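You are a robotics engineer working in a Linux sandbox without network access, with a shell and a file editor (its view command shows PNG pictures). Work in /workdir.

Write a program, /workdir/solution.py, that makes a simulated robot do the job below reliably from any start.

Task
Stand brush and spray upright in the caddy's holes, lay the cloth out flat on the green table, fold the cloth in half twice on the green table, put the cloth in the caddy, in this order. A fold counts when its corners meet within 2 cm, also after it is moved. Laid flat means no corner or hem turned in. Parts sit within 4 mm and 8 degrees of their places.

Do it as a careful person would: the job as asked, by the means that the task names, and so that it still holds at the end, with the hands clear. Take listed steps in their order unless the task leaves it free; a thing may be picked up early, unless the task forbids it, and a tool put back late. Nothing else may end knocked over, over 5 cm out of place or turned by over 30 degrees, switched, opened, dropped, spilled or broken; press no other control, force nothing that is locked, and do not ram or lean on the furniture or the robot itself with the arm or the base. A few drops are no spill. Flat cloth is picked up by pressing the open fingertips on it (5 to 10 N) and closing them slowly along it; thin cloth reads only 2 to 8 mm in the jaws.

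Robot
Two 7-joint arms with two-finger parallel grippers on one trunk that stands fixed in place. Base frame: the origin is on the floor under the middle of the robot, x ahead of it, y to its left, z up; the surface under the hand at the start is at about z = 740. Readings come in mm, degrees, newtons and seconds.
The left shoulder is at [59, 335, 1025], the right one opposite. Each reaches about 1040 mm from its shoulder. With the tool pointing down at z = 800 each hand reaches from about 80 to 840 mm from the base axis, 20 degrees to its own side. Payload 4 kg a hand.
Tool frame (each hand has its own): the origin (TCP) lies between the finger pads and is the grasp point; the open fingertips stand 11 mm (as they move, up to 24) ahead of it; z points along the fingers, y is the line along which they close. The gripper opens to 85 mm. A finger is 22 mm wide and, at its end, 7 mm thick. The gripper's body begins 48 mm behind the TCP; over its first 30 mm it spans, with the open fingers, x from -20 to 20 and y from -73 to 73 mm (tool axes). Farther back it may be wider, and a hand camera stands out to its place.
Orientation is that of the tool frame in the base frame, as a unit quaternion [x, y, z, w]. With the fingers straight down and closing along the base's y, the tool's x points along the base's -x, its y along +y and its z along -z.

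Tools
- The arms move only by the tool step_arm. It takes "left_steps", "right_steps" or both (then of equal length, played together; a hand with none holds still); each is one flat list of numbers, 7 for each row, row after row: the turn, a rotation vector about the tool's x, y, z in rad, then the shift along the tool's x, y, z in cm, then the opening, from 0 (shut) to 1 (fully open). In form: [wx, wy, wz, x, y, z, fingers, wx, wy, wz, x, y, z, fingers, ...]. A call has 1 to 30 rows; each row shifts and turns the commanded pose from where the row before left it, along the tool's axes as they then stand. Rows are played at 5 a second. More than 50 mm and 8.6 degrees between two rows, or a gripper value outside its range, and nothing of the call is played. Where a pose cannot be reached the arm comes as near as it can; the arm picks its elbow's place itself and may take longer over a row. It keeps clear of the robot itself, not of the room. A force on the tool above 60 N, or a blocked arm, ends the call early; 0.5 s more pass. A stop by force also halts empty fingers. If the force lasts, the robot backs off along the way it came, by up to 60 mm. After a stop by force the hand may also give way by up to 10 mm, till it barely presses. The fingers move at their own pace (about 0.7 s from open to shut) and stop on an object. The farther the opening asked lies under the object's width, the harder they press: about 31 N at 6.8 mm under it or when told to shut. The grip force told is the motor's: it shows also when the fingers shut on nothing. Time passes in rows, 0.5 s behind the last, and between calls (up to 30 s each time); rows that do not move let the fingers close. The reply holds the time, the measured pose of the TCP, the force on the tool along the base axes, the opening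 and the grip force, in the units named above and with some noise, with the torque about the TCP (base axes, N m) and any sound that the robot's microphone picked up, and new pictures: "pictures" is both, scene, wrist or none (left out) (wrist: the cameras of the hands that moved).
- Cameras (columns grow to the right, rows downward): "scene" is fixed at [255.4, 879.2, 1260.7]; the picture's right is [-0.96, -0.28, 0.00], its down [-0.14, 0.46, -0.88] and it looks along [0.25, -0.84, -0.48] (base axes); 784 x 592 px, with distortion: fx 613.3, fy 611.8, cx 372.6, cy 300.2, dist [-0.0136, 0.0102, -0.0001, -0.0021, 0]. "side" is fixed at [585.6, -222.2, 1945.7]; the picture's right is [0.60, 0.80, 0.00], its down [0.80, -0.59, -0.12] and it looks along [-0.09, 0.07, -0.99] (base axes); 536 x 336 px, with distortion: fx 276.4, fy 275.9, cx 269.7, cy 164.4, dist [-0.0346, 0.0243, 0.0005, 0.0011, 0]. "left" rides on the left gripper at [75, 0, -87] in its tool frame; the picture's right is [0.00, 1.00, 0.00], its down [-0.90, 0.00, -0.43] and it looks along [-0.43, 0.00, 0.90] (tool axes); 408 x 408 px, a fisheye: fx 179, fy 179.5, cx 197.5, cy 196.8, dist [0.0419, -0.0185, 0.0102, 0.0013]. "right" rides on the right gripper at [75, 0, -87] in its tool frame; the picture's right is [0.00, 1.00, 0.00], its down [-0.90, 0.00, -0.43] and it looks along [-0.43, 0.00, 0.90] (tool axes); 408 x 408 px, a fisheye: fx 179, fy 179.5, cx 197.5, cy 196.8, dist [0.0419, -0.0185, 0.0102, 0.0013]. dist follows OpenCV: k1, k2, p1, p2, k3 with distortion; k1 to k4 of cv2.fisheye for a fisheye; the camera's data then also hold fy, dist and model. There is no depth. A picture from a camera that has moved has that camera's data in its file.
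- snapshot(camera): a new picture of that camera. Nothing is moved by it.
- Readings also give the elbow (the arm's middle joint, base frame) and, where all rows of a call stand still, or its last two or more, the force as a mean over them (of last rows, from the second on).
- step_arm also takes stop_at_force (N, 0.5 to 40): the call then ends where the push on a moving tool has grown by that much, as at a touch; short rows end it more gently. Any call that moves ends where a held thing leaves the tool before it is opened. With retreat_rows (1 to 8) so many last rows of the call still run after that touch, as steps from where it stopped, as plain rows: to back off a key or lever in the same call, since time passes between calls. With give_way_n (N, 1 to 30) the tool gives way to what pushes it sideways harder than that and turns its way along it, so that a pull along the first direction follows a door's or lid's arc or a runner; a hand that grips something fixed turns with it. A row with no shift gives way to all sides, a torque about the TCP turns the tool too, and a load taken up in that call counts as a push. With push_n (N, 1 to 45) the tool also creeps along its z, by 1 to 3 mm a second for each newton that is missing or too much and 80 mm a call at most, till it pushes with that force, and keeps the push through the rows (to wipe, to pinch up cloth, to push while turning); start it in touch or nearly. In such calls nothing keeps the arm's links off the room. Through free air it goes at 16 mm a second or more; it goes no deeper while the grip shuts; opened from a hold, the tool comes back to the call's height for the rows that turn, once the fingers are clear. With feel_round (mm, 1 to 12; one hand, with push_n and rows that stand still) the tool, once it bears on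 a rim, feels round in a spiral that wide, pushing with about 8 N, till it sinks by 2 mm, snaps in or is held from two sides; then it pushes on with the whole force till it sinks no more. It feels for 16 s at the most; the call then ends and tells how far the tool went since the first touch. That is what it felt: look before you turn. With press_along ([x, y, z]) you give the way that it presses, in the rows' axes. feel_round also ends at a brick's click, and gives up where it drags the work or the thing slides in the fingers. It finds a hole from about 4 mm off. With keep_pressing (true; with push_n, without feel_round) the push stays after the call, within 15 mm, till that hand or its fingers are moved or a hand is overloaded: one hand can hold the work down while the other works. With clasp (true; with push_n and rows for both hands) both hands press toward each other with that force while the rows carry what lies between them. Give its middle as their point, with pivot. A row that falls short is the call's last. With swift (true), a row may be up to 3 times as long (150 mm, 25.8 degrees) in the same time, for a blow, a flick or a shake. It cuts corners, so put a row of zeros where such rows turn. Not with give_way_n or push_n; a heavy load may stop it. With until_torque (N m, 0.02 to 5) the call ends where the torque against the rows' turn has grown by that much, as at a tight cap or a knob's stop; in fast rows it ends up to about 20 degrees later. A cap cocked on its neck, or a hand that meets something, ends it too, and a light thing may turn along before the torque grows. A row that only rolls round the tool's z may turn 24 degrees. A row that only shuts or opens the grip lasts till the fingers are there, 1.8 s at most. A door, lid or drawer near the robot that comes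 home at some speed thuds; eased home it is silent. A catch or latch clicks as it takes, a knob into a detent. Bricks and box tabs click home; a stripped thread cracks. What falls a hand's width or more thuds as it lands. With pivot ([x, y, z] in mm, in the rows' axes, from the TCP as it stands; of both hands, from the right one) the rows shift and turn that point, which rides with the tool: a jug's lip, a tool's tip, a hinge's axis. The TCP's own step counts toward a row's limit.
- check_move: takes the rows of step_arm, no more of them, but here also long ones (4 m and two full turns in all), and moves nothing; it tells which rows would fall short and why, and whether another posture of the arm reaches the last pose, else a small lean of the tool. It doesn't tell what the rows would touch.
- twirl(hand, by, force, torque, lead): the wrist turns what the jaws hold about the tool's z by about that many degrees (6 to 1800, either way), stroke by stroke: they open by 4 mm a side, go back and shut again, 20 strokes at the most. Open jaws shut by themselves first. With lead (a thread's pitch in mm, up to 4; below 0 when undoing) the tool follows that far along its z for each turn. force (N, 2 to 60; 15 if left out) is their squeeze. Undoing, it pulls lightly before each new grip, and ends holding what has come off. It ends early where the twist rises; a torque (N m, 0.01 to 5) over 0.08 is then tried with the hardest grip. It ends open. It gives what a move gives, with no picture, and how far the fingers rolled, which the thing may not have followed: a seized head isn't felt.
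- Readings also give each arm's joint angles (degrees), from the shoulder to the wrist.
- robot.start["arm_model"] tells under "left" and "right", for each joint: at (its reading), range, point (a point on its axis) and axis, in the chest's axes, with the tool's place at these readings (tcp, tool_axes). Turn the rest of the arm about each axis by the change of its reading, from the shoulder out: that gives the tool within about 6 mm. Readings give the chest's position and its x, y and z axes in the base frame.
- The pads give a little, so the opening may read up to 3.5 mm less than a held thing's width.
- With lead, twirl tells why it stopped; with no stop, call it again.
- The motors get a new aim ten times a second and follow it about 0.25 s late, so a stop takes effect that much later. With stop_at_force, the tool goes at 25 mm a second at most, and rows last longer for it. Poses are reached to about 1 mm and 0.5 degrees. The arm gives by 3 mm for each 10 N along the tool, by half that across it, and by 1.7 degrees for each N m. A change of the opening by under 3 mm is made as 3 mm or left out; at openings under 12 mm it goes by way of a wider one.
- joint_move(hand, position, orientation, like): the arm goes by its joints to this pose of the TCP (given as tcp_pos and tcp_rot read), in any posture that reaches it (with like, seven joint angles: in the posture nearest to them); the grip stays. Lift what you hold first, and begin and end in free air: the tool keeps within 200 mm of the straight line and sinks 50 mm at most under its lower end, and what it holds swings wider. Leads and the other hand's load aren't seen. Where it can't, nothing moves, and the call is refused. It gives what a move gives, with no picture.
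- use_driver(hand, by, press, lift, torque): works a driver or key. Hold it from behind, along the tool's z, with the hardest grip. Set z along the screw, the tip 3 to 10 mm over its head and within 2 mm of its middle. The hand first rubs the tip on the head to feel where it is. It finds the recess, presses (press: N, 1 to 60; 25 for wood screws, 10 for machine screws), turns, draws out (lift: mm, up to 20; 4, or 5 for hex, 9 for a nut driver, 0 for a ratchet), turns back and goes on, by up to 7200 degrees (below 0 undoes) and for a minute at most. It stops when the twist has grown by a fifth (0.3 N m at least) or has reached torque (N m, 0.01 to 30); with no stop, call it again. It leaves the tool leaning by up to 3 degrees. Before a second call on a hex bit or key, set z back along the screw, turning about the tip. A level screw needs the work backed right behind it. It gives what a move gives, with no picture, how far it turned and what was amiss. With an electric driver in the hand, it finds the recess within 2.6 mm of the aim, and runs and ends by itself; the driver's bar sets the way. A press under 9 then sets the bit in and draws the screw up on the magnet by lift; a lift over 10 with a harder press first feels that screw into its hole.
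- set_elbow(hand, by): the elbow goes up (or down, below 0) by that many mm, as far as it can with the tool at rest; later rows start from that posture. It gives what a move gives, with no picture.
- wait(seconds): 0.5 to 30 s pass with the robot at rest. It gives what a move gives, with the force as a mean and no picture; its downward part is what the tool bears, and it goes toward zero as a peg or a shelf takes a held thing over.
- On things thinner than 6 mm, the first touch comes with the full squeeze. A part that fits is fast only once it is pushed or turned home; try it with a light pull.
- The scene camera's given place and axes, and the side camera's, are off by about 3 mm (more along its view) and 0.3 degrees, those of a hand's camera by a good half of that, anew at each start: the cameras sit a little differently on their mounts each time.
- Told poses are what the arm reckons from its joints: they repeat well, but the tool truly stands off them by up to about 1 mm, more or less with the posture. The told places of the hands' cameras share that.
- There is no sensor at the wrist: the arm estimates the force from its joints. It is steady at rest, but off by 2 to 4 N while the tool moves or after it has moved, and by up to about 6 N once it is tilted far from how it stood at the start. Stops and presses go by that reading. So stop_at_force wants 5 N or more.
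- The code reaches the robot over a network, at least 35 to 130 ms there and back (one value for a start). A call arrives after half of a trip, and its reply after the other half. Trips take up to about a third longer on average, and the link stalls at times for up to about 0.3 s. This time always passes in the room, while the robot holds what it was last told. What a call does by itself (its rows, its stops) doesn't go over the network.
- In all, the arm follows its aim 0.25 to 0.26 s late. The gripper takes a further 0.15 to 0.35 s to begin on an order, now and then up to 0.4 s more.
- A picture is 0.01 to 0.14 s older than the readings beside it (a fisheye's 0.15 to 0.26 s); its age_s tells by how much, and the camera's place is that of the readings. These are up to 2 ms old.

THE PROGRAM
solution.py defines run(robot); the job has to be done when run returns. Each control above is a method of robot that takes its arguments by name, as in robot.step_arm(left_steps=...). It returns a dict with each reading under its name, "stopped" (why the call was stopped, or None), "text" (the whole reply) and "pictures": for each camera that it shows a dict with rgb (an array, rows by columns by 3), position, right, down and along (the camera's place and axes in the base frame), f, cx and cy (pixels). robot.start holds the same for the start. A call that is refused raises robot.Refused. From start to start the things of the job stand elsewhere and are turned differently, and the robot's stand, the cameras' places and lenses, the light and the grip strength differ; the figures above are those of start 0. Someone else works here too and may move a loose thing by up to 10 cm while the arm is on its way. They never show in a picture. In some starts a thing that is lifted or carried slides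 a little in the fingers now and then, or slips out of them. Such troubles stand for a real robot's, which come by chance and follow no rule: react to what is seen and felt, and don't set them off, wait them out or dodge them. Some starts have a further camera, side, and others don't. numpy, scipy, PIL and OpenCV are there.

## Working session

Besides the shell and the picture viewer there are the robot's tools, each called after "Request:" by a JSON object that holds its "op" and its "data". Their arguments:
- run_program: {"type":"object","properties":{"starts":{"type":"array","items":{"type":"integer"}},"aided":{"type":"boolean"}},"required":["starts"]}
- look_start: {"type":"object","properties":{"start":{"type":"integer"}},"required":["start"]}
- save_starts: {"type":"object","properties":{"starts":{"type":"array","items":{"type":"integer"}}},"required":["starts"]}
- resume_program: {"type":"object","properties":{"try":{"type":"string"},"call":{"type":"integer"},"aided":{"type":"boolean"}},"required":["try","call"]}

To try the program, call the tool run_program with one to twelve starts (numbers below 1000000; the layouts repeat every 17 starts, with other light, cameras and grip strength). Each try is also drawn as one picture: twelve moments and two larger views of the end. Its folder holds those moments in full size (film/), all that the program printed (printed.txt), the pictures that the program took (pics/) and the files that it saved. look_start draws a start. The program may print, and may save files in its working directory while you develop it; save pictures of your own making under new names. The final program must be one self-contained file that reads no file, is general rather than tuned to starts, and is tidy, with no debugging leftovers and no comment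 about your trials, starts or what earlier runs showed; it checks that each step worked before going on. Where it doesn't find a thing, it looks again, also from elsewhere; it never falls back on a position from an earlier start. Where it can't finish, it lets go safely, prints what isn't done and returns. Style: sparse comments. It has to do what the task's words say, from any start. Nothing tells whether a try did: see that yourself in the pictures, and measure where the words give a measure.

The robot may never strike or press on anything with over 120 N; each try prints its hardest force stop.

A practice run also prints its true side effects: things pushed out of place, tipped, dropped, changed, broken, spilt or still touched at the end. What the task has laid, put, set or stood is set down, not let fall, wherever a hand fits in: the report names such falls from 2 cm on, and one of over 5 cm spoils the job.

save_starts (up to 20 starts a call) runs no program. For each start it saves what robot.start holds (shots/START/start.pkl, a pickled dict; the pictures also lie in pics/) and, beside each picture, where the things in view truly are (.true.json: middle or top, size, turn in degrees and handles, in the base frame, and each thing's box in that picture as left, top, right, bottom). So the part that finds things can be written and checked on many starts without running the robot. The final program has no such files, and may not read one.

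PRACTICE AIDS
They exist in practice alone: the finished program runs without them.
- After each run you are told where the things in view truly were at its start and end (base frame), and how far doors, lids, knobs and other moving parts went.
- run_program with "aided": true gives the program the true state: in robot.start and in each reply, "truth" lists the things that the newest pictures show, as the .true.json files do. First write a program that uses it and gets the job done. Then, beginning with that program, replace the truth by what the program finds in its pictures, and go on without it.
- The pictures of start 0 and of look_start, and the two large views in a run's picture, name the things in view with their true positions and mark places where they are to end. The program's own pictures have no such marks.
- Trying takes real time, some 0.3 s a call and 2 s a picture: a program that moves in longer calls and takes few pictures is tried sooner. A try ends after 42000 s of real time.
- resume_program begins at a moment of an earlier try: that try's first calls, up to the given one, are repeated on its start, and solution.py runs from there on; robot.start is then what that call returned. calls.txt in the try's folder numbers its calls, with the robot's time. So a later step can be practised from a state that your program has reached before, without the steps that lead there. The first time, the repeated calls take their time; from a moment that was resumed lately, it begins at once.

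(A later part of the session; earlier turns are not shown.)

```bash
cd /workdir; python3 b3.py 045
```

```text
## 89 
 A0.18 03first#40 w3.7:20 04hang 05hang 06hang t335 07tent#74 weak 2.7:6 w2.4:14 t264
 A0.80 st11 84,60,28|10,4,7 08relay1#87 weak 3.1:2 w10.9:18/2.4:19
 A0.94 st9 14,10,18|6,3,9 09wipe 18@-1
 A0.96 st6 11,5,3|8,4,4 camera [-0.8  1. ] true [-0.2  1. ] edge 2.4
 A0.96 st5 12,7,4|9,5,5 10halve#113 weak 3.1:2 3.1:2 w2.4:19/2.4:19 !#123 left , : row 6 (row 6: joint 6 at its end ; short by 12.0 mm and 0.0 degrees) ri !#124 left , : row 1 (row 1: joint 6 at its end ; short by 20.0 mm and 0.0 degrees) ri !#126 right , : row 1 (row 1: joint 6 at its end ; short by 8.0 mm and 0.0 degrees)
 A0.45 st32 [74, 158, 320, 329] gaps[11, 19] NOTWHOLE 11first#128 weak 3.1:6 w2.4:19 12hang 13hang 14hang 15hang !#168LOST
 A0.04 NOTWHOLE TROUBLE the cloth is out of reach end real 4192.54 t 405.10 done 2
## 90 
 A0.20 st23 03first#40 w2.4:40 04hang t306 05tent#56 w3.2:40 t231
 A0.68 st14 51,42,21|87,69,53 06wipe 87@-83
 A0.69 st11 49,42,18|84,69,52 07relay1#75 w3.2:39/6.0:23
 A0.70 st9 77,81,113|7,14,7 B11 08relay-1#87 weak 5.6:6 w2.0:39/2.4:39
 A0.92 st9 28,14,27|3,6,6 09wipe 28@178
 A0.95 st6 6,5,24|2,6,7 10wipe 24@177
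 A0.96 st8 7,4,6|3,5,5 camera [ 2.8 -1.8] true [4.2 1. ] edge 0.8
 A0.96 st9 8,4,6|2,7,6 11halve#121 w2.0:39/2.4:39
 A0.50 st8 [150, 155, 313, 322] gaps[10, 12] 12quarter#133 13overhang#142 over 25 23:-4 16:-1 <scoop 324> w2.4:39 depth 17.72 <down 51> JM
 A0.25 st4 [154, 154, 158, 161] gaps[5, 11, 11, 28, 32, 35] 14stow#157 15overhang#166 over 29 24:-1 23:-5 12:20 26:5 <scoop 31> w4.0:39 <in 37>
 A0.25 st3 [154, 157, 157, 164] gaps[8, 11, 12, 26, 32, 33] 16end4#180 in hole? brush 0.39 ([479.0, -389.0, 801.0], 0) in hole? spray 0.60 ([478.0, -469.0, 800.0], 0) 17first#181 w3.2:40 18hang 19hang t356 20tent#206 w3.2:39 t210
 A0.91 st17 sk25 5,15,20|5,8,51 21wipe 51@-86
 A0.93 st18 sk26 2,11,11|5,5,41 22wipe 41@-86
 A0.92 st16 sk18 5,12,13|5,5,48 23relay-1#232 w8.0:33/6.8:39
 A0.79 st8 61,63,62|-2,3,14 24wipe 62@179
 A0.97 st10 9,6,1|-1,2,11 25halve#250 w2.4:39/2.4:39
 A0.50 st3 [157, 158, 317, 318] gaps[8, 10] 26quarter#262 27overhang#271 over 28 26:5 25:-5 <scoop 316> w2.4:39 depth 19.67 <down 18>
 A0.24 st3 [156, 156, 156, 162] gaps[6, 7, 7, 8, 13, 13] 28stow#284 29overhang#293 over 27 21:-2 19:3 14:13 19:-5 <scoop 18> w4.0:39 <in 20>
 A0.25 st5 [156, 156, 158, 162] gaps[7, 9, 9, 9, 17, 17] 30end4#307 in hole? brush 0.41 ([479.0, -389.0, 801.0], 0) in hole? spray 0.63 ([478.0, -469.0, 800.0], 0) end real 5261.13 t 640.50 done 6
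## 92 
 A0.17 03first#40 w3.2:28 04hang 05hang 06hang t342 07tent#72 weak 2.9:6 w1.9:28 t249
 A0.85 st37 14,48,26|8,7,26 08wipe 48@-1
 A0.94 st6 10,5,11|8,9,15 09wipe 15@87
 A0.95 st4 9,6,8|10,6,5 camera [0.9 3.8] true [-2.8  3.4] edge -0.8
 A0.95 st4 11,7,9|11,7,6 10halve#106 w2.6:28/2.6:28
 A0.48 st3 [153, 156, 311, 312] gaps[5, 17] 11quarter#118 12overhang#127 over 22 26:0 23:-7 <scoop 315> w2.6:28 depth 18.25 <down 21>
 A0.24 st3 [151, 153, 156, 158] gaps[4, 8, 8, 14, 15, 18] 13stow#139 14overhang#148 over 26 25:14 23:16 22:1 17:13 <scoop 18> weak 4.8:6 w3.8:28 <in 21>
 A0.25 st3 [153, 156, 156, 162] gaps[3, 4, 5, 11, 12, 14] 15end4#163 in hole? brush 0.41 ([528.0, -290.0, 801.0], 0) in hole? spray 0.70 ([528.0, -371.0, 800.0], 0) 16first#164 weak 5.1:2 w3.5:28 17hang 18hang t362 19tent#192 w1.9:29 t258
 A0.82 st22 67,47,17|41,8,12 B28 20relay1#204 w2.6:28/9.3:29
 A0.92 st10 34,13,15|6,4,3 21wipe 34@-3
 A0.94 st9 12,7,17|10,11,4 22wipe 17@-2
 A0.94 st7 15,8,8|10,12,7 23wipe 15@-3
 A0.94 st7 11,6,9|10,12,7 24halve#236 w2.6:28/2.6:28
 A0.46 st17 [148, 153, 306, 318] gaps[10, 14] 25first#248 weak 3.2:5 w2.6:28 26hang t299 27tent#265 w3.2:13 t227
 A0.16 NOTWHOLE 28end0#279 TROUBLE cap end real 5731.46 t 607.90 done 2
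## 93 
 A0.21 st41 03first#38 weak 6.0:5 w3.6:38 04hang t325 05tent#56 w0.0:31 06hang t332 07tent#73 08hang t351 09tent#85 w2.4:39 t254
 A0.88 st32 20,45,23|5,7,16 10wipe 45@3
 A0.95 st8 6,3,12|6,7,10 camera [0.8 1.4] true [1.3 1.6] edge -0.6
 A0.95 st8 9,4,13|8,6,13 11wipe 13@3
 A0.96 st5 8,1,4|6,6,7 12halve#118 w2.4:39/2.4:39
 A0.49 st4 [154, 156, 314, 317] gaps[6, 9] 13quarter#130 14overhang#139 over 28 29:1 22:-3 <scoop 320> w2.4:38 depth 16.47 <down 25>
 A0.25 st3 [156, 157, 158, 159] gaps[6, 8, 8, 9, 12, 13] 15stow#152 16overhang#161 over 24 25:4 22:9 17:0 21:2 <scoop 14> w4.1:38 <in 39> JM
 A0.25 st2 [155, 158, 158, 160] gaps[3, 7, 7, 9, 12, 12] 17end4#177 in hole? brush 0.39 ([478.0, -290.0, 801.0], 0) in hole? spray 0.71 ([478.0, -369.0, 800.0], 0) 18first#178 w2.4:20 19hang t401 20tent#194 w2.4:38 t270
 A0.84 st16 40,33,51|3,13,25 21wipe 51@-7
 A0.95 st14 23,4,0|4,9,10 22wipe 23@-7
 A0.96 st4 3,7,4|8,8,4 23halve#220 w2.4:38/2.4:38
 A0.49 st6 [157, 157, 313, 317] gaps[4, 16] 24quarter#232 25overhang#241 over 26 28:-5 26:-7 <scoop 319> w2.4:38 depth 16.84 <down 24>
 A0.24 st3 [155, 156, 158, 159] gaps[4, 5, 7, 11, 15, 16] 26stow#254 27overhang#263 over 26 26:12 25:7 17:-4 24:12 <scoop 20> w4.1:33 <in 26> JM
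 A0.25 st2 [153, 157, 158, 161] gaps[4, 6, 8, 8, 12, 15] 28end4#279 in hole? brush 0.39 ([478.0, -290.0, 801.0], 0) in hole? spray 0.69 ([478.0, -369.0, 800.0], 0) end real 5009.70 t 582.10 done 6
## 94 
 A0.21 st34 03first#36 weak 4.3:7 w3.5:22 04hang t300 05tent#54 weak 3.5:4 w2.7:22 t228
 A0.71 st26 85,71,39|18,35,40 06relay-1#67 w2.4:23/2.4:22
 A0.85 st28 37,33,32|13,13,5 07wipe 37@176
 A0.94 st6 3,13,21|3,4,6 08wipe 21@174
 A0.95 st8 3,11,5|8,6,5 camera [-0.2  1.8] true [2.3 2.7] edge -1.8
 A0.95 st8 3,12,5|9,7,6 09halve#99 w2.4:23/2.4:22
 A0.49 st5 [155, 157, 315, 317] gaps[8, 10] 10quarter#111 11overhang#120 over 27 21:-13 20:-4 <scoop 315> w2.4:23 depth 16.95 <down 41>
 A0.24 st3 [154, 155, 155, 157] gaps[9, 10, 14, 16, 21, 27] 12stow#133 13overhang#142 over 27 25:4 21:-2 15:24 25:12 <scoop 28> w31.6:22 <in 26>
 A0.24 st4 [151, 154, 155, 158] gaps[8, 11, 14, 15, 23, 26] 14stow#157 15overhang#166 over 22 29:4 25:-3 18:23 22:14 <scoop 29> weak 5.1:2 w4.1:23 <in 32> JM
 A0.24 st3 [152, 153, 158, 158] gaps[7, 13, 13, 15, 24, 26] 16end4#183 in hole? brush 0.35 ([479.0, -289.0, 801.0], 0) in hole? spray 0.64 ([478.0, -370.0, 800.0], 0) 17first#184 w3.2:23 18hang t263 !#197LOST 19tent#200 weak 5.1:2 w3.2:18 !#207LOST t267
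 A0.32 st34 [86, 149, 214, 274] gaps[18, 24] 20first#213 weak 3.5:6 w3.2:22 21hang 22hang 23hang t371 24tent#248 weak 3.2:7 w2.7:22 t245
 A0.76 st23 40,44,36|77,21,20 B8 25relay1#261 weak 4.9:2 4.3:3 w3.5:17/3.5:14
 A0.76 st9 53,72,82|2,9,3 26relay-1#273 w9.7:20/2.4:22
 A0.94 st5 14,14,25|-3,2,3 27end0#285 TROUBLE cap end real 5764.90 t 621.30 done 2
## 96 
 A0.17 03first#45 weak 2.4:8 w2.1:30 04hang t323 05tent#62 w1.5:33 t268
 A0.92 st7 sk18 23,14,15|8,6,16 06wipe 23@2
 A0.94 st7 7,5,11|13,10,11 07wipe 13@-84
 A0.96 st7 5,6,11|3,7,11 camera [1.8 2.2] true [1.7 2.7] edge 0.1
 A0.95 st6 6,6,12|5,8,13 08wipe 13@-84
 A0.96 st3 6,6,8|5,7,5 09halve#102 w2.4:33/2.4:33
 A0.49 st3 [156, 156, 312, 317] gaps[2, 8] 10quarter#114 11overhang#123 over 24 24:0 22:-1 <scoop 317> w2.4:33 depth 18.38 <down 17>
 A0.24 st4 [149, 155, 156, 161] gaps[5, 5, 5, 6, 9, 11] 12stow#135 13overhang#144 over 28 23:-1 24:1 25:5 26:8 <scoop 12> w3.9:26 <in 37>
 A0.24 st8 [140, 159, 164, 164] gaps[5, 5, 9, 10, 11, 14] 14end4#158 in hole? brush 0.35 ([578.0, -339.0, 801.0], 0) in hole? spray 0.63 ([578.0, -419.0, 800.0], 0) 15first#159 w2.4:33 16hang 17hang 18hang 19hang NOTIP 20hang NOTIP 21hang NOTIP
 A0.24 st17 [138, 150, 152, 160] 22first#208 w2.1:33 23hang t315 24tent#224 w2.4:33 t240
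 A0.48 st26 [102, 272, 298, 323] 25first#236 w2.1:33 26hang t376 27tent#252 w3.3:13 t254
 A0.83 st7 38,46,52|3,8,20 28wipe 52@-6
 A0.94 st5 18,11,4|8,9,14 29wipe 18@-5
 A0.94 st7 8,11,7|9,10,6 30halve#278 w2.1:33/2.4:33
 A0.48 st4 [150, 154, 310, 316] gaps[10, 14] 31quarter#290 32overhang#299 over 26 25:-4 24:9 <scoop 316> w2.4:33 depth 15.84 <down 18>
 A0.24 st2 [154, 154, 154, 160] gaps[4, 5, 5, 7, 9, 13] 33stow#311 34overhang#320 over 29 19:-10 22:8 24:3 25:0 <scoop 19> w3.9:34 <in 33>
 A0.25 st5 [155, 156, 158, 163] gaps[6, 6, 6, 9, 12, 15] 35end4#334 in hole? brush 0.41 ([578.0, -339.0, 801.0], 0) in hole? spray 0.65 ([578.0, -419.0, 800.0], 0) end real 5969.63 t 686.00 done 6
## 97 
## 98 
 A0.17 03first#38 w4.0:40 04hang 05hang 06hang 07hang t371 08tent#81 w2.0:40 t256
 A0.65 st25 26,47,52|123,77,22 B6 09wipe 123@-92
 A0.66 st27 23,43,50|119,76,23 B7 10wipe 50@16
 A0.77 st8 20,4,-10|119,64,9 B7 11relay1#107 w2.0:40/2.4:40
 A0.80 st20 54,58,52|9,9,9 B7 12wipe 54@-1
 A0.92 st8 7,14,23|12,11,8 13wipe 23@-1
 A0.94 st5 11,11,8|13,10,7 14wipe 13@89
 A0.95 st4 13,12,9|5,9,8 15wipe 13@-1
 A0.94 st4 8,11,11|11,11,8 camera [1.2 2.3] true [0.6 2.8] edge -1.4
 A0.93 st4 10,12,14|13,12,9 16wipe 14@-2
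 A0.94 st5 12,11,9|13,11,7 17halve#160 w2.0:40/2.0:41
 A0.48 st4 [153, 154, 308, 315] gaps[4, 6] 18quarter#172 19overhang#181 over 25 24:0 20:-2 <scoop 319> w2.4:40 depth 16.38 <down 26>
 A0.24 st3 [151, 153, 154, 159] gaps[4, 7, 7, 9, 9, 15] 20stow#193 21overhang#202 over 27 18:-5 20:-6 24:0 23:5 <scoop 16> weak 5.3:4 w4.0:40 <in 30>
 A0.24 st3 [149, 153, 156, 159] gaps[5, 5, 6, 8, 11, 13] 22end4#217 in hole? brush 0.39 ([528.0, -339.0, 801.0], 0) in hole? spray 0.69 ([528.0, -419.0, 800.0], 0) end real 3890.50 t 440.70 done 6
## 99 
 A0.20 st43 03first#38 w10.4:25 04hang 05hang t350 06tent#64 w0.0:21 07hang t351 08tent#81 w2.0:26 t258
 A0.82 st27 NOTWHOLE 09wipe 65@-4
 A0.85 st18 22,29,11|47,13,12 B7 10wipe 47@92
 A0.85 st22 26,31,9|45,11,12 B7 11wipe 31@-3
 A0.84 st28 26,32,11|49,14,18 B7 12wipe 32@175
 A0.84 st22 27,31,10|53,13,15 B8 13first#123 w2.4:27 14hang t379 15tent#139 weak 3.2:5 w2.4:24 t267
 A0.83 st22 47,30,23|51,14,7 B8 16wipe 47@-6
 A0.91 st26 sk51 1,5,16|52,11,5 B10 17wipe 52@93
 A0.91 st23 sk45 8,9,10|54,11,6 B11 18relay1#166 weak 4.0:3 w2.4:27/2.4:26
 A0.87 st14 33,28,40|15,13,6 B7 19wipe 40@1
 A0.92 st8 sk29 25,13,2|19,11,3 B8 20wipe 25@-2
 A0.95 st7 5,7,4|16,9,1 B8 21wipe 16@-93
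 A0.95 st5 5,10,10|4,7,5 camera [1.7 4.4] true [0.2 7.4] edge -1.9
 A0.95 st5 6,11,11|4,8,5 22halve#207 w2.4:26/2.4:26
 A0.50 st7 [148, 156, 312, 323] gaps[8, 25] 23quarter#219 24overhang#228 over 27 6:13 26:-3 <scoop 323> w30.8:27 depth 25.44 <down 32>
 A0.25 st3 [154, 158, 162, 164] gaps[9, 20, 20, 24, 25, 32] 25stow#241 26overhang#250 over 30 23:-2 15:3 21:16 23:-2 <scoop 34> weak 5.2:4 w4.0:26 <in 30>
 A0.26 st3 [154, 162, 164, 164] gaps[8, 18, 20, 24, 26, 32] 27end4#265 in hole? brush 0.42 ([478.0, -340.0, 801.0], 0) in hole? spray 0.69 ([477.0, -421.0, 800.0], 0) end real 4877.57 t 561.90 done 6
## 100 
 A0.17 03first#50 w2.9:25 04hang 05hang 06hang 07hang 08hang t392 09tent#100 w2.9:18 t258
 A0.80 st19 17,36,48|56,25,18 10wipe 48@4
 A0.81 st7 8,26,41|60,40,9 11wipe 60@-95
 A0.81 st8 6,28,44|61,37,7 12relay1#126 w2.4:25/9.7:22
 A0.93 st8 17,16,22|6,3,-2 13wipe 22@-1
 A0.96 st6 17,8,2|10,2,-3 14wipe 17@-3
 A0.97 st4 4,6,4|10,4,-1 camera [ 0.6 -0.1] true [ 1.4 -0.1] edge 2.8
 A0.96 st4 5,6,5|10,5,0 15halve#158 w2.4:26/2.4:25
 A0.49 st4 [156, 156, 314, 315] gaps[6, 9] 16quarter#170 17overhang#179 over 28 23:-14 24:-7 <scoop 316> w2.4:25 depth 16.94 <down 19>
 A0.25 st3 [155, 155, 158, 161] gaps[3, 7, 7, 8, 8, 9] 18stow#192 19overhang#201 over 27 20:5 17:-5 21:-4 24:0 <scoop 11> w4.0:26 <in 20> JM
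 A0.24 st3 [153, 155, 157, 162] gaps[2, 5, 6, 6, 7, 10] 20end4#217 in hole? brush 0.49 ([478.0, -240.0, 801.0], 0) in hole? spray 0.67 ([478.0, -320.0, 800.0], 0) end real 3694.65 t 416.90 done 6
## 103 
 A0.15 03first#36 weak 3.5:6 w2.9:44 04hang 05hang t359 06tent#63 07hang t342 08tent#75 weak 4.1:7 w2.9:41 t269
 A0.30 st67 [23, 29, 406, 417] 09first#88 w4.3:12 10hang t339 11tent#104 12hang t339 13tent#116 14hang t336 15tent#128 16hang t341 17tent#140
 A0.45 st136 [18, 18, 432, 432] 18first#144 w3.5:11 19hang t338 20tent#160 21hang t329 22tent#172 23hang t356 24tent#184 25hang t332 26tent#196
 A0.48 st123 [31, 86, 402, 435] 27first#200 w4.3:10 28hang t331 29tent#216 30hang t352 31tent#228 32hang t356 33tent#240 34hang t338 35tent#252
 A0.34 st34 [34, 175, 309, 402] 36first#256 weak 4.1:6 w3.2:29 37hang t338 38tent#273 39hang t348 40tent#285 41hang t333 42tent#297 43hang t362 44tent#309
 A0.39 st23 [175, 180, 208, 408] 45end0#313 TROUBLE cap end real 7395.85 t 695.20 done 2
## 104 
 A0.16 03first#37 weak 4.5:6 w3.5:30 04hang 05hang t344 06tent#63 w1.5:29 t267
 A0.68 st26 35,45,47|104,61,30 B6 07wipe 104@-95
 A0.69 st27 32,42,44|103,61,29 B6 08relay1#82 weak 3.5:7 w8.5:14/2.8:29
 A0.75 st7 65,72,77|6,9,8 09relay-1#94 w2.5:29/2.5:30
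 A0.85 st15 20,49,61|6,3,4 10wipe 61@177
 A0.95 st6 16,7,13|3,5,5 11wipe 16@178
 A0.96 st4 6,5,12|2,5,4 camera [-1.2 -1.2] true [-0.2  1.9] edge 1.3
 A0.96 st4 6,7,14|3,6,5 12wipe 14@177
 A0.96 st4 8,6,10|2,5,5 13halve#134 weak 2.8:5 2.8:4 w2.5:29/2.5:29
 A0.49 st5 [152, 156, 316, 319] gaps[5, 6] 14quarter#147 15overhang#156 over 27 21:0 25:3 <scoop 322> w2.8:20 depth 17.65 <down 26>
 A0.24 st3 [153, 154, 155, 161] gaps[5, 5, 8, 14, 19, 21] 16stow#169 17overhang#178 over 26 19:-6 16:16 21:2 23:-3 <scoop 23> weak 4.8:7 w4.0:29 <in 35> JM
 A0.24 st8 [138, 152, 159, 163] gaps[3, 8, 9, 14, 21, 23] 18end4#195 in hole? brush 0.36 ([478.0, -290.0, 801.0], 0) in hole? spray 0.65 ([478.0, -371.0, 800.0], 0) end real 3647.56 t 420.20 done 6
```

```bash
cd /workdir; cut -c1-210 runs/045_start97/log.txt; ls runs/045_start97/pics | grep png | tr '\n' ' '; grep -n snapshot runs/045_start97/calls.txt | cut -d: -f2 | awk '{printf $1" "}'
```

```text
  #1 t=2.8 {'hand': 'left', 'by': 200} | l [553.5, 295.2, 990.3] F[-0.4, -0.2, 1.6] w85.0 g0.0 j[-6, 29, -16, 80, 8, 72, 169] left hand out of reach, approached as far as the arm can: row 1
  #2 t=5.6 {'hand': 'right', 'by': 200} | r [494.0, -226.4, 1064.9] F[1.3, -0.3, 1.3] w85.0 g0.0 j[11, 19, -4, 80, 1, 81, 166] right hand out of reach, approached as far as the arm can: row 1
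  #3 t=10.0  | l [524.8, 205.1, 1061.1] F[2.2, -1.6, -0.4] w85.0 g0.1 j[23, 24, 12, 74, -5, 83, 26] | r [512.6, -236.1, 1094.9] F[0.0, 0.6, -1.0] w85.0 g0.1 j[28, 21, 25, 72, -8, 88, 33]
  #4 t=14.4  | l [499.5, 124.6, 1123.5] F[-0.2, 1.2, 0.7] w85.0 g0.1 j[46, 26, 38, 62, -16, 96, -103] | r [529.3, -245.3, 1122.3] F[0.8, -1.5, 0.8] w85.0 g0.0 j[38, 27, 51, 65, -21, 97, -83]
table (184, 880, -486, 402) caddy [ 347.2 -331.5] 0.00 {1: np.float64(11.0), -1: np.float64(14.5)} true [535.0, -40.0, 740.0] [370.0, -330.0, 757.0]
== 01 brush call=7 t=14.4 real=42 true [[433, 142, 741], [360, 154, 741], [239, 211, 745], [413, 182, 767]] top 800.0 open 0.2
  #8 t=18.9  | r [763.3, -208.7, 910.4] F[-1.8, 0.6, 1.5] w85.0 g0.0 j[20, 63, 35, 29, -26, 86, -44]
   hover brush [ 763.4 -209.3] -> [ 757.1 -208.5] true ([755.0, -209.0, 797.0], 0)
  #10 t=20.4  | r [757.5, -208.4, 889.7] F[0.5, 0.7, 2.3] w52.5 g0.1 j[22, 62, 35, 36, -25, 81, -42]
  #11 t=23.7 {'stop_at_force': 9} | r [756.9, -208.3, 820.1] F[0.7, 0.0, 0.4] w52.5 g0.1 j[23, 66, 36, 43, -28, 72, -40]
   at grip [ 757.1 -208.5] -> [ 756.5 -208.8] 0.78 true ([755.0, -209.0, 797.0], 0)
  #13 t=25.7  | r [756.9, -208.9, 819.8] F[-1.0, 0.1, 0.5] w27.6 g36.6 j[23, 66, 36, 43, -28, 72, -41]
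   gripped [ 756.9 -208.9  819.8] -> [ 756.1 -208.3  740. ] true ([756.0, -209.0, 798.0], 0)
  #15 t=29.4  | r [479.5, -235.4, 867.7] F[1.1, -0.7, -0.3] w28.3 g36.8 j[53, 39, 54, 104, -28, 55, -78]
   slip [ 1.5 -3. ] 0.80 ([480.0, -234.0, 844.0], 0)
   hole [ 479.8 -291.5] -> [ 478.6 -290.1] 12.25 0.43 true [ 477.5 -290. ] ([480.0, -234.0, 844.0], 0)
  #17 t=31.2  | r [478.2, -291.4, 868.1] F[1.2, -0.3, -0.9] w28.3 g37.1 j[47, 37, 55, 107, -28, 52, -70]
  #18 t=33.9 {'stop_at_force': 6} | r [478.8, -292.4, 825.3] F[-1.3, 0.3, 2.3] w28.3 g36.3 j[44, 41, 51, 110, -32, 46, -68] stopped in row 2 (right hand): the force on the tool changed by as much as was asked; 
   seat height 1.51 at [ 0.5 -0.6]
  #19 t=37.5  | r [478.2, -292.2, 920.1] F[0.4, 0.6, 0.5] w85.0 g0.1 j[50, 33, 58, 103, -22, 60, -74]
   in hole? brush -0.97 ([479.0, -291.0, 801.0], 0)
  #21 t=39.7  | l [499.6, 124.7, 1123.5] F[2.0, -0.9, -0.1] w85.0 g0.0 j[46, 26, 38, 62, -16, 96, -103] | r [530.2, -244.8, 1123.1] F[1.1, 0.2, 0.6] w85.0 g0.0 j[42, 29, 59, 65, -25, 98, -80]
  #25 t=42.0  | l [590.2, 184.6, 1122.5] F[-0.6, -1.5, -0.7] w85.0 g0.1 j[29, 37, 36, 44, -22, 104, -94] | r [620.2, -185.1, 1123.3] F[-0.5, -0.1, 1.3] w85.0 g0.1 j[28, 44, 52, 33, -36, 111, -91]
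  #29 t=44.7  | l [410.3, 76.0, 1122.3] F[2.2, 0.3, 1.4] w85.0 g0.0 j[60, 18, 36, 74, -10, 91, -116] | r [439.4, -294.9, 1122.4] F[0.4, 0.1, -1.5] w85.0 g0.1 j[54, 14, 64, 84, -12, 90, -80]
  #33 t=47.1  | l [500.3, 125.1, 1123.2] F[-0.7, -0.2, 0.2] w85.0 g0.0 j[45, 26, 36, 63, -15, 96, -103] | r [530.1, -246.1, 1123.0] F[1.2, -1.1, 0.4] w85.0 g0.0 j[42, 29, 60, 65, -26, 98, -80]
TROUBLE the brush is not to be seen
  #37 t=49.5  | l [399.4, 330.0, 1040.5] F[3.1, -0.8, 0.3] w85.0 g0.0 j[32, 5, 36, 103, -4, 73, -55] | r [400.0, -329.4, 1040.1] F[-0.3, -0.6, 1.0] w85.0 g0.1 j[50, 7, 58, 103, -6, 73, -52]
end real 154.93 t 49.50 done 0
000_left.png 000_right.png 000_scene.png 000_side.png 007_right.png 008_left.png 009_scene.png 011_right.png 015_right.png 018_right.png 020_right.png 026_right.png 028_right.png 029_left.png 030_scene.png 032_right.png 033_left.png 034_scene.png 036_right.png 037_left.png 038_scene.png 040_right.png 041_left.png 042_scene.png 5 6 7 9 12 14 16 20 22 23 24 26 27 28 30 31 32 34 35 36 
```

```bash
cd /workdir; awk '/== 10 halve/,0' runs/045_start89/log.txt | cut -c1-420
```

```text
== 10 halve call=113 t=253.9 real=1968 true [[439, 162, 741], [750, 155, 744], [740, -159, 741], [437, -147, 747]] top 751.0 open 0.97
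     area 1.055 whole True [[ 437.3 -143.1] a91 r[305, 309] b1.2 w0.98] [[ 738.8 -157.7] a94 r[309, 309] b1.9 w0.91] [[751.  151.8] a95 r[45, 309] b0.5 w0.63] [[441.  161.5] a87 r[33, 309] b4.0 w0.36]
  #114 t=258.0  | l [595.6, 145.5, 872.4] F[-2.8, 1.8, -0.5] w40.1 g0.0 j[30, 44, 22, 75, -17, 63, -95] | r [587.3, -138.9, 872.6] F[-1.9, -0.2, -0.1] w40.1 g0.2 j[29, 43, 16, 76, -13, 62, -102]
  #116 t=259.5  | l [595.1, 145.2, 784.0] F[-3.3, -0.2, -1.0] w40.1 g0.0 j[30, 51, 20, 79, -19, 53, -93] | r [589.1, -139.5, 784.3] F[0.0, -0.8, -1.7] w40.1 g0.1 j[28, 50, 15, 81, -15, 51, -100]
  #117 t=260.4  | l [596.9, 144.5, 766.8] F[-1.1, 0.3, -1.9] w40.1 g0.0 j[30, 53, 20, 80, -20, 51, -93] | r [588.1, -139.2, 766.4] F[-0.1, 0.6, -1.0] w40.1 g0.0 j[28, 52, 15, 82, -15, 48, -100]
  #118 t=264.0 {'push_n': 7} | l [597.5, 144.6, 765.8] F[-3.9, 1.2, 8.4] w8.8 g2.3 j[30, 53, 20, 80, -20, 50, -93] | r [589.5, -138.3, 765.8] F[-1.7, 0.6, 7.7] w8.8 g3.4 j[28, 52, 15, 81, -15, 48, -100]
  #119 t=270.5  | l [597.2, 145.0, 765.8] F[-2.4, -1.5, 1.7] w3.1 g2.3 j[30, 53, 20, 80, -20, 50, -93] | r [588.6, -139.1, 765.6] F[1.0, 1.0, 1.0] w3.1 g2.3 j[28, 52, 15, 82, -15, 48, -100]
   weak 3.1:2 3.1:2
  #120 t=272.1  | l [596.8, 145.0, 766.0] F[-1.2, -0.8, 4.0] w2.4 g19.8 j[30, 53, 19, 80, -20, 50, -93] | r [588.1, -139.0, 765.5] F[-0.7, 0.6, 1.4] w2.4 g19.9 j[28, 52, 15, 82, -15, 48, -100]
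   pinched 2.4:19 2.4:19
  #121 t=275.1  | l [395.5, 141.2, 937.0] F[-2.0, 1.1, -0.6] w2.4 g19.8 j[48, 18, 25, 108, -9, 56, -110] | r [396.4, -143.4, 937.3] F[-0.9, -0.9, -1.4] w2.4 g20.3 j[42, 18, 18, 108, -7, 56, -111]
  #122 t=279.9  | l [608.6, 141.8, 774.3] F[-1.2, -1.5, -2.5] w2.4 g20.5 j[18, 76, 18, 29, -24, 103, -100] | r [607.7, -141.4, 774.8] F[-1.2, -1.2, -0.1] w2.4 g19.8 j[18, 76, 14, 29, -20, 102, -100]
  #123 t=282.5  | l [627.7, 142.2, 813.4] F[-0.8, -1.0, -3.3] w26.5 g0.0 j[15, 82, 17, 7, -25, 118, -106] | r [628.1, -142.2, 813.4] F[-1.8, -0.7, -2.0] w26.5 g0.1 j[14, 82, 3, 6, -11, 118, -106] left hand out of reach, approached as far as the arm can: row 6 (row 6: joint 6 at its end (1 is at the shoulder); short by 12.0 mm and 0.0 degrees) right hand out of reach, approached as far as the arm can: row 6 (row 6: jo
  #124 t=284.3  | l [626.6, 143.1, 829.6] F[-1.6, -0.9, -0.6] w26.5 g0.0 j[14, 81, -9, 6, 0, 118, -108] | r [626.8, -142.2, 827.0] F[-2.0, -0.9, -1.8] w26.5 g0.1 j[14, 82, -6, 6, -2, 118, -107] left hand out of reach, approached as far as the arm can: row 1 (row 1: joint 6 at its end (1 is at the shoulder); short by 20.0 mm and 0.0 degrees) right hand out of reach, approached as far as the arm can: row 1 (row 1: join
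  #126 t=286.2  | l [624.4, 143.1, 849.5] F[-1.1, 0.5, -2.0] w85.3 g0.1 j[14, 78, -9, 10, 0, 117, -108] | r [625.4, -143.1, 842.8] F[-0.3, -1.0, -1.2] w26.5 g0.0 j[14, 79, -6, 8, -2, 118, -107] right hand out of reach, approached as far as the arm can: row 1 (row 1: joint 6 at its end (1 is at the shoulder); short by 8.0 mm and 0.0 degrees)
   stage? area 0.445 stray 31.6 skew 9.8 whole False [ 74.4 157.6 320.2 328.8] gaps [ 11.  19. 308. 312. 317. 321.] open 0.51
== 11 first call=128 t=286.2 real=2322 true [[452, 159, 741], [462, 155, 741], [468, -162, 742], [453, -153, 750]] top 757.0 open 0.51
     area 0.491 whole False [[604.7 155.6] a87 r[149, 297] b3.1 w0.89]
  #129 t=290.8  | l [584.7, 133.9, 784.5] F[-1.5, -1.2, -1.3] w40.5 g0.1 j[12, 51, -16, 80, 16, 52, -76] | r [399.6, -329.6, 1039.6] F[-1.0, -0.2, -0.9] w26.5 g0.0 j[-13, 6, -14, 102, 2, 72, -61]
  #130 t=291.6  | l [583.7, 134.5, 766.5] F[-1.7, -0.1, -2.1] w40.8 g0.1 j[12, 52, -15, 81, 16, 49, -76]
  #131 t=294.5 {'push_n': 7} | l [584.3, 134.8, 766.9] F[-3.0, 1.7, 7.7] w8.5 g2.0 j[12, 52, -15, 81, 16, 48, -76]
  #132 t=301.0  | l [583.9, 135.4, 767.1] F[-2.3, -0.9, 2.1] w3.1 g6.2 j[12, 52, -15, 81, 16, 48, -76]
   weak 3.1:6
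  #133 t=302.4  | l [584.0, 135.1, 767.1] F[-1.9, -0.8, 2.1] w2.4 g19.6 j[12, 52, -15, 81, 16, 48, -76]
   pinched 2.4:19
  #134 t=307.7  | l [514.2, 31.6, 1282.1] F[-1.6, 0.5, -0.7] w2.4 g19.7 j[30, 27, -8, 30, 4, 106, -124] | r [572.2, -85.6, 990.2] F[1.6, -0.6, -3.0] w85.3 g0.1 j[-16, 66, -34, 59, -39, 92, -63]
  #135 t=308.9  | r [571.6, -84.9, 990.5] F[1.8, -0.4, -2.5] w85.3 g0.1 j[-16, 66, -34, 59, -39, 91, -63]
  #137 t=311.4  | r [488.2, -91.9, 1033.5] F[2.3, 2.2, -3.4] w85.3 g0.0 j[-43, 42, -50, 122, -79, 45, -31]
== 12 hang call=138 t=311.4 real=2753 true [[518, 46, 1155], [538, 49, 1157], [512, 5, 952], [510, -50, 973]] top 1266.0 open 0.1
   tip [516.8   9.6 952.2]
  #139 t=314.8  | r [516.4, 3.3, 980.8] F[2.6, -0.6, -2.5] w2.4 g19.9 j[-25, 54, -47, 108, -73, 41, -33]
  #140 t=319.5  | l [400.6, 329.8, 1039.7] F[-2.5, 0.0, -2.2] w40.5 g0.1 j[-2, 6, -2, 102, 0, 72, -60]
  #141 t=326.1  | l [571.1, 94.9, 989.4] F[-0.8, -2.9, -9.6] w85.3 g0.1 j[-14, 64, -25, 59, -45, 95, -59] | r [512.0, -19.6, 1282.5] F[-1.5, 2.0, -0.9] w2.4 g19.8 j[37, 23, 6, 36, -3, 100, -124]
  #142 t=327.4  | l [571.2, 95.2, 990.4] F[-1.1, -3.4, -8.5] w85.3 g0.1 j[-14, 64, -25, 59, -45, 96, -59]
  #144 t=329.2  | l [571.6, 94.7, 1090.8] F[0.0, -4.9, -9.0] w85.3 g0.1 j[-14, 57, -27, 54, -48, 101, -69]
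  #146 t=331.7  | l [488.3, 101.3, 1065.3] F[-2.9, -5.2, -7.6] w85.3 g0.1 j[-33, 30, -31, 120, -82, 60, -36]
== 13 hang call=147 t=331.7 real=3139 true [[506, -73, 1044], [522, -62, 1036], [518, -41, 1261], [503, -35, 1320]] top 1321.0 open 0.11
   tip [489.3  43.5 994.6]
  #148 t=336.6  | l [491.6, 45.7, 1023.2] F[-2.2, -2.5, -9.0] w2.7 g8.5 j[-24, 40, -32, 113, -76, 58, -35]
  #149 t=341.0  | r [402.1, -329.1, 1039.5] F[-1.8, 1.5, -2.4] w40.5 g0.0 j[10, 5, 11, 102, -1, 72, -58]
  #150 t=347.8  | l [513.3, 28.0, 1283.0] F[-4.3, 1.7, -2.2] w2.7 g8.6 j[32, 27, -5, 28, 4, 107, -125] | r [571.0, -85.9, 989.4] F[1.3, -0.5, -4.1] w85.3 g0.1 j[-8, 62, -12, 59, -55, 100, -55]
  #151 t=349.1  | r [571.1, -85.1, 989.7] F[-0.6, -0.8, -2.8] w85.3 g0.1 j[-8, 63, -12, 59, -55, 100, -55]
  #153 t=350.7  | r [571.1, -83.8, 1078.6] F[1.0, -0.8, -3.7] w85.3 g0.1 j[-8, 56, -13, 55, -57, 104, -65]
  #155 t=353.2  | r [488.4, -92.5, 1079.4] F[2.0, 1.7, -3.2] w85.3 g0.1 j[-19, 25, -13, 120, -85, 70, -37]
== 14 hang call=156 t=353.2 real=3490 true [[502, 16, 1154], [513, 26, 1151], [557, 47, 999], [525, 37, 1004]] top 1302.0 open 0.1
   tip [560.5  45.  998.6]
  #157 t=360.7  | r [556.1, 35.2, 1027.0] F[0.9, -0.6, -1.2] w16.7 g11.0 j[-3, 42, -17, 99, -85, 61, -42]
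  #158 t=364.6  | l [399.7, 331.2, 1040.7] F[0.0, -0.7, -1.5] w40.1 g0.0 j[0, 5, 0, 102, 0, 73, -60]
  #159 t=370.5  | l [570.0, 93.5, 990.0] F[-0.9, -3.6, -8.4] w85.3 g0.0 j[-13, 64, -23, 59, -46, 96, -59] | r [511.3, -19.2, 1282.3] F[-0.3, 1.3, -1.5] w10.5 g15.0 j[40, 23, 13, 37, -7, 99, -122]
  #160 t=371.7  | l [571.7, 95.4, 990.3] F[-1.1, -2.6, -6.7] w85.3 g0.2 j[-13, 64, -23, 59, -47, 96, -58]
  #162 t=373.6  | l [572.3, 94.6, 1098.4] F[-1.5, -4.8, -9.2] w85.3 g0.1 j[-13, 57, -25, 53, -50, 102, -70]
  #164 t=376.1  | l [488.0, 101.9, 1071.3] F[-2.5, -3.4, -7.0] w85.3 g0.1 j[-31, 28, -28, 120, -82, 62, -37]
== 15 hang call=165 t=376.1 real=3884 true [[533, 35, 1000], [510, 30, 1003], [527, -60, 1223], [539, -43, 1214]] top 1340.0 open 0.1
   tip [ 530.    32.  1001.4]
  #166 t=380.4  | l [528.6, 34.4, 1029.9] F[-3.4, -3.2, -6.6] w2.4 g20.0 j[-20, 42, -29, 106, -76, 60, -40]
  #167 t=384.1  | r [401.5, -328.4, 1038.5] F[2.5, 9.1, -1.8] w41.1 g3.1 j[16, 6, 18, 102, -1, 73, -58]
  #168 t=387.2  | l [486.2, 94.0, 797.6] F[-0.9, 1.0, -2.8] w0.0 g15.8 j[35, 40, 14, 100, -20, 40, -105] stopped in row 12 (left hand): the held thing left the tool; the commanded pose is now the measured one
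  #169 t=389.7  | l [485.4, 98.1, 852.3] F[-3.0, -0.3, -1.6] w25.8 g0.1 j[37, 35, 16, 98, -18, 47, -107]
  #170 t=393.4  | l [551.2, 0.7, 1072.8] F[-1.1, 0.7, -1.2] w85.3 g0.0 j[33, 42, -3, 40, 2, 98, -35] | r [400.4, -330.0, 1039.6] F[-1.9, -1.9, -1.4] w40.5 g0.1 j[16, 5, 18, 102, -2, 72, -57]
  #172 t=396.4  | l [400.7, 329.9, 1040.2] F[-2.8, 0.6, -1.1] w85.3 g0.0 j[12, 5, 14, 102, -1, 73, -58] | r [298.5, -366.7, 1072.7] F[-0.9, 1.3, -0.8] w85.3 g0.1 j[15, -10, 20, 110, 4, 80, 3]
  #174 t=399.4  | l [405.4, 199.8, 1073.1] F[-3.3, -1.0, 1.0] w85.3 g0.1 j[21, 8, 1, 92, 0, 79, -21] | r [400.1, -331.2, 1040.8] F[-1.4, -0.2, -2.2] w85.3 g0.1 j[14, 5, 16, 102, -1, 73, -58]
  #176 t=402.3  | l [401.0, 329.9, 1039.0] F[-2.5, 0.2, -0.5] w85.3 g0.0 j[11, 5, 13, 102, -2, 72, -58] | r [340.9, -395.5, 1072.6] F[-0.6, 0.8, -1.2] w85.3 g0.0 j[7, -3, 19, 105, 1, 78, 12]
   stage? area 0.045 stray 23.4 skew 1.0 whole False [ 13.6  35.3 152.  154.9] gaps [ 51.  61. 216. 227. 234. 234.] open 0.10
TROUBLE the cloth is out of reach
  #179 t=405.1  | l [399.9, 329.7, 1039.9] F[-2.7, 2.1, -0.2] w85.3 g0.1 j[11, 5, 13, 102, -2, 72, -58] | r [400.2, -330.0, 1039.7] F[-1.4, -1.9, -2.3] w85.3 g0.1 j[12, 5, 14, 102, -1, 73, -58]
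end real 4192.54 t 405.10 done 2
```

```bash
cd /workdir; grep -h "^table" runs/045_start*/log.txt | cut -c1-160; awk '/== 25 first/,0' runs/045_start92/log.txt | cut -c1-300; ls runs/045_start92/pics | grep png | tail -8 | tr '\n' ' '; ls runs/045_start89/pics | grep png | sed -n 5,8p;  ls runs/045_start89/pics | grep png | tail -12 | tr '\n' ' '; ls runs/045_start92/film runs/045_start89/film | tr '\n' ' '
```

```text
table (188, 884, -434, 450) caddy [ 346.  -281.8] -0.38 {1: np.float64(12.0), -1: np.float64(16.5)} true [535.0, 10.0, 740.0] [370.0, -280.0, 757.0]
table (240, 932, -438, 450) caddy [ 395.7 -283.5] 0.00 {1: np.float64(12.5), -1: np.float64(16.5)} true [585.0, 10.0, 740.0] [420.0, -280.0, 757.0]
table (188, 880, -482, 398) caddy [ 347.5 -331.2] 0.38 {1: np.float64(11.5), -1: np.float64(16.0)} true [535.0, -40.0, 740.0] [370.0, -330.0, 757.0]
table (356, 932, -486, 398) caddy [ 395.5 -333. ] 0.00 {1: np.float64(11.5), -1: np.float64(16.0)} true [585.0, -40.0, 740.0] [420.0, -330.0, 757.0]
table (188, 888, -586, 306) caddy [ 351.3 -433. ] 0.00 {1: np.float64(11.5), -1: np.float64(16.5)} true [535.0, -140.0, 740.0] [370.0, -430.0, 757.0]
table (240, 932, -482, 402) caddy [ 399.5 -332. ] 0.00 {1: np.float64(11.5), -1: np.float64(16.0)} true [585.0, -40.0, 740.0] [420.0, -330.0, 757.0]
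table (184, 884, -490, 398) caddy [ 345.7 -334.8] 0.00 {1: np.float64(11.5), -1: np.float64(16.5)} true [535.0, -40.0, 740.0] [370.0, -330.0, 757.0]
table (184, 880, -486, 398) caddy [ 347.2 -332.2] 0.00 {1: np.float64(12.0), -1: np.float64(16.0)} true [535.0, -40.0, 740.0] [370.0, -330.0, 757.0]
table (284, 984, -542, 354) caddy [ 445.  -385.2] -0.75 {1: np.float64(12.0), -1: np.float64(17.0)} true [635.0, -90.0, 740.0] [470.0, -380.0, 757.0]
table (184, 880, -486, 402) caddy [ 347.2 -331.5] 0.00 {1: np.float64(11.0), -1: np.float64(14.5)} true [535.0, -40.0, 740.0] [370.0, -330.0, 757.0]
table (240, 932, -530, 350) caddy [ 397.2 -380. ] 0.00 {1: np.float64(11.5), -1: np.float64(16.0)} true [585.0, -90.0, 740.0] [420.0, -380.0, 757.0]
table (180, 884, -534, 354) caddy [ 348.5 -382.5] 0.00 {1: np.float64(12.0), -1: np.float64(16.5)} true [535.0, -90.0, 740.0] [370.0, -380.0, 757.0]
== 25 first call=248 t=526.1 real=4866 true [[341, -157, 754], [338, -154, 741], [346, 163, 741], [345, 153, 743]] top 764.0 open 0.49
     area 0.510 whole True [[ 338.7 -157. ] a94 r[153, 309] b3.1 w0.81] [[ 491.2 -152.9] a86 r[213, 149] b3.0 w0.89] [[495.2 153.3] a80 r[149, 125] b3.8 w0.61] [[346.9 160.9] a101 r[37, 149] b2.3 w0.31]
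  #249 t=529.9  | l [400.1, 329.1, 1038.9] F[0.7, 0.0, 0.9] w85.1 g0.1 j[25, 5, 27, 103, -2, 72, -56] | r [469.5, -132.3, 783.7] F[-1.6, 0.8, 1.8] w41.3 g0.1 j[30, 40, 7, 104, -8, 36, -61]
  #250 t=531.3  | r [468.9, -132.5, 766.5] F[0.1, 1.1, 1.3] w36.8 g0.3 j[30, 42, 7, 105, -8, 34, -62]
  #251 t=534.4 {'push_n': 7} | r [469.7, -132.1, 766.9] F[-1.7, 0.1, 5.4] w9.6 g1.2 j[30, 42, 7, 105, -8, 33, -62]
  #252 t=540.7  | r [469.4, -132.3, 767.4] F[-1.6, 0.4, 0.1] w3.2 g5.6 j[30, 42, 7, 105, -8, 34, -62]
   weak 3.2:5
  #253 t=542.1  | r [469.5, -132.3, 767.0] F[-1.9, 0.2, 2.2] w2.6 g28.7 j[30, 42, 7, 105, -8, 34, -62]
   pinched 2.6:28
  #254 t=547.3  | l [572.1, 95.6, 990.5] F[0.1, -0.3, -1.4] w84.8 g0.1 j[-3, 61, 1, 60, -63, 106, -52] | r [513.3, -19.7, 1282.1] F[-2.2, -0.5, 0.8] w1.9 g28.7 j[43, 24, 21, 36, -12, 101, -120]
  #255 t=548.5  | l [570.6, 95.0, 990.5] F[0.4, -0.4, -1.3] w84.8 g0.0 j[-3, 61, 1, 60, -63, 106, -51]
  #257 t=550.9  | l [489.7, 102.7, 1021.2] F[-0.3, 0.1, -2.3] w85.1 g0.0 j[-11, 33, -1, 123, -88, 75, -25]
== 26 hang call=258 t=550.9 real=5084 true [[479, -18, 1162], [529, -47, 1116], [547, -37, 939], [492, 14, 972]] top 1266.0 open 0.1
   tip [545.4 -33.5 940.2]
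  #259 t=558.1  | l [541.7, -24.2, 968.4] F[-1.1, 0.2, 0.3] w6.7 g14.8 j[2, 46, -6, 104, -90, 68, -31]
  #260 t=561.1  | l [715.1, 145.7, 1052.8] F[-1.9, -0.9, -1.1] w3.5 g26.7 j[24, 47, 28, 38, -22, 87, -98] | r [716.7, -123.7, 1054.2] F[-2.2, 0.8, 1.5] w1.9 g28.9 j[23, 48, 20, 33, -16, 88, -102]
  #261 t=563.1 {'stop_at_force': 5} | l [716.1, 163.4, 1053.7] F[1.1, -4.5, 0.6] w3.5 g26.7 j[21, 50, 27, 30, -22, 94, -98] | r [715.5, -142.6, 1053.8] F[-2.7, 2.7, 1.9] w1.9 g29.3 j[21, 47, 20, 36, -16, 87, -100] stopped in row 5 (left hand): the force on the tool changed by as much as was asked; t
   taut 298.64 of 307.09
  #262 t=566.5  | l [343.6, 158.2, 770.4] F[2.7, -2.9, 0.1] w3.2 g26.9 j[44, 34, 17, 129, -28, 21, -93] | r [344.2, -140.0, 769.4] F[-0.6, 2.0, 2.6] w1.9 g28.8 j[43, 34, 13, 127, -20, 21, -104]
  #263 t=568.9  | r [344.9, -139.8, 824.7] F[-1.5, -0.3, -1.4] w30.1 g0.1 j[48, 26, 18, 124, -15, 32, -108]
  #264 t=571.4  | r [440.8, 32.3, 981.8] F[-0.8, -0.4, 0.8] w85.1 g0.0 j[49, 32, 10, 74, -6, 74, -84]
== 27 tent call=265 t=571.4 real=5340 true [[405, -56, 741], [468, -204, 741], [582, 90, 747], [342, 172, 819]] top 833.0 open 0.69
     area 0.848 whole False [[ 468.9 -200.4] a95 r[309, 177] b1.7 w0.86] [[583.6  92.6] a95 r[265, 309] b0.8 w0.85]
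  #266 t=574.7  | r [559.8, 80.7, 784.7] F[-2.4, 0.8, 2.2] w40.3 g0.0 j[37, 60, -6, 56, 6, 64, -16]
  #267 t=575.5  | r [558.7, 79.8, 767.2] F[-3.1, -0.6, 1.1] w40.6 g0.1 j[37, 62, -6, 57, 6, 62, -16]
  #268 t=579.2 {'push_n': 7} | r [558.6, 81.6, 765.9] F[-1.7, 0.5, 7.4] w7.7 g0.3 j[37, 62, -6, 57, 6, 61, -16]
  #269 t=585.7  | r [557.7, 80.6, 765.8] F[-1.6, 1.5, 3.4] w3.2 g13.0 j[37, 61, -6, 58, 6, 61, -16]
   pinched 3.2:13
  #270 t=589.9  | l [298.7, 115.4, 1079.3] F[0.8, -4.3, 0.0] w1.9 g26.9 j[64, 1, 23, 99, -1, 80, -61] | r [300.5, -115.6, 1079.2] F[-1.0, 4.4, 0.8] w3.2 g12.5 j[43, 2, 2, 99, 0, 80, -85]
  #271 t=591.0 {'stop_at_force': 5} | l [299.0, 115.4, 1079.8] F[0.2, -4.5, -1.6] w1.9 g28.0 j[64, 1, 23, 99, -1, 80, -60] | r [299.4, -116.7, 1079.4] F[-1.8, 5.2, 1.6] w3.2 g12.2 j[43, 1, 2, 99, 0, 80, -84] stopped in row 3 (right hand): the force on the tool changed by as much as was asked; the co
   taut 226.91 of 275.00
  #272 t=595.7  | l [581.1, 115.5, 791.6] F[-1.4, -3.0, 0.9] w1.9 g27.9 j[33, 50, 19, 81, -18, 52, -29] | r [581.0, -115.5, 791.0] F[-3.6, 3.2, 1.2] w3.2 g12.5 j[25, 50, 4, 80, -4, 52, -63]
  #273 t=597.0  | l [553.2, 114.9, 768.2] F[0.8, -2.7, 1.6] w1.9 g27.3 j[34, 50, 18, 87, -19, 47, -29] | r [552.2, -114.8, 767.6] F[-1.2, 3.3, 2.5] w3.2 g12.5 j[26, 49, 4, 87, -4, 45, -64]
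  #274 t=599.2  | l [553.1, 116.3, 823.4] F[1.6, -0.8, -1.8] w25.0 g0.1 j[35, 45, 21, 85, -18, 53, -30] | r [552.7, -115.6, 821.5] F[-1.6, -0.3, -0.1] w25.9 g0.0 j[26, 44, 5, 85, -4, 52, -64]
  #275 t=602.0  | l [434.7, 0.2, 1072.3] F[0.2, -1.4, 1.0] w85.1 g0.0 j[51, 26, 17, 68, -8, 87, -35] | r [400.5, -331.0, 1039.4] F[0.0, 1.0, 0.6] w25.9 g0.0 j[12, 5, 14, 102, -1, 72, -58]
  #277 t=604.3  | l [249.6, 34.0, 1072.2] F[0.2, 0.4, -0.3] w85.1 g0.1 j[67, 6, 11, 96, -1, 79, -56] | r [400.2, -330.1, 1039.4] F[-0.7, -0.5, 0.9] w25.9 g0.0 j[12, 5, 14, 102, -1, 72, -58]
   stage? area 0.157 stray 20.1 skew 10.7 whole False [ 57.1  93.1 212.1 219.6] gaps [ 57. 121. 163. 248. 281. 400.] open 0.12
== 28 end0 call=279 t=604.3 real=5712 true [[270, 40, 863], [224, 54, 707], [244, 74, 825], [237, 75, 1106]] top 1126.0 open 0.12
     area 0.174 whole False
TROUBLE cap
  #280 t=607.9  | l [400.0, 329.3, 1039.8] F[0.7, -1.4, 0.3] w85.1 g0.0 j[39, 6, 44, 103, -4, 72, -54] | r [400.2, -329.7, 1040.5] F[-0.7, -0.3, 0.3] w25.9 g0.0 j[12, 5, 14, 102, -1, 73, -58]
end real 5731.46 t 607.90 done 2
287_left.png 288_right.png 297_left.png 299_left.png 307_right.png 319_left.png 321_left.png 322_right.png 006_right.png
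007_left.png
008_scene.png
010_right.png
180_left.png 186_right.png 188_right.png 190_right.png 196_left.png 198_left.png 200_left.png 207_left.png 209_right.png 211_left.png 214_right.png 215_right.png runs/045_start89/film: 00_0s.png 01_23s.png 02_41s.png 03_66s.png 04_90s.png 05_118s.png 06_145s.png 07_187s.png 08_225s.png 09_286s.png 10_337s.png 11_405s.png  runs/045_start92/film: 00_0s.png 01_24s.png 02_53s.png 03_91s.png 04_124s.png 05_160s.png 06_205s.png 07_260s.png 08_321s.png 09_412s.png 10_512s.png 11_608s.png 
```

```bash
cd /workdir; python3 - <<'EOF'
import cv2,numpy as np
fs=['045_start89/pics/006_right','045_start89/pics/007_left','045_start97/pics/026_right','045_start97/pics/028_right',
    '045_start89/pics/200_left','045_start89/pics/215_right','045_start92/pics/319_left','045_start92/pics/321_left']
ims=[cv2.imread(f'runs/{f}.png') for f in fs]
for im,f in zip(ims,fs): cv2.putText(im,f[9:],(2,12),0,0.4,(0,0,255),1)
cv2.imwrite('/tmp/z.png',np.vstack([np.hstack(ims[:4]),np.hstack(ims[4:])]))
EOF
```

```text
(no output)
```

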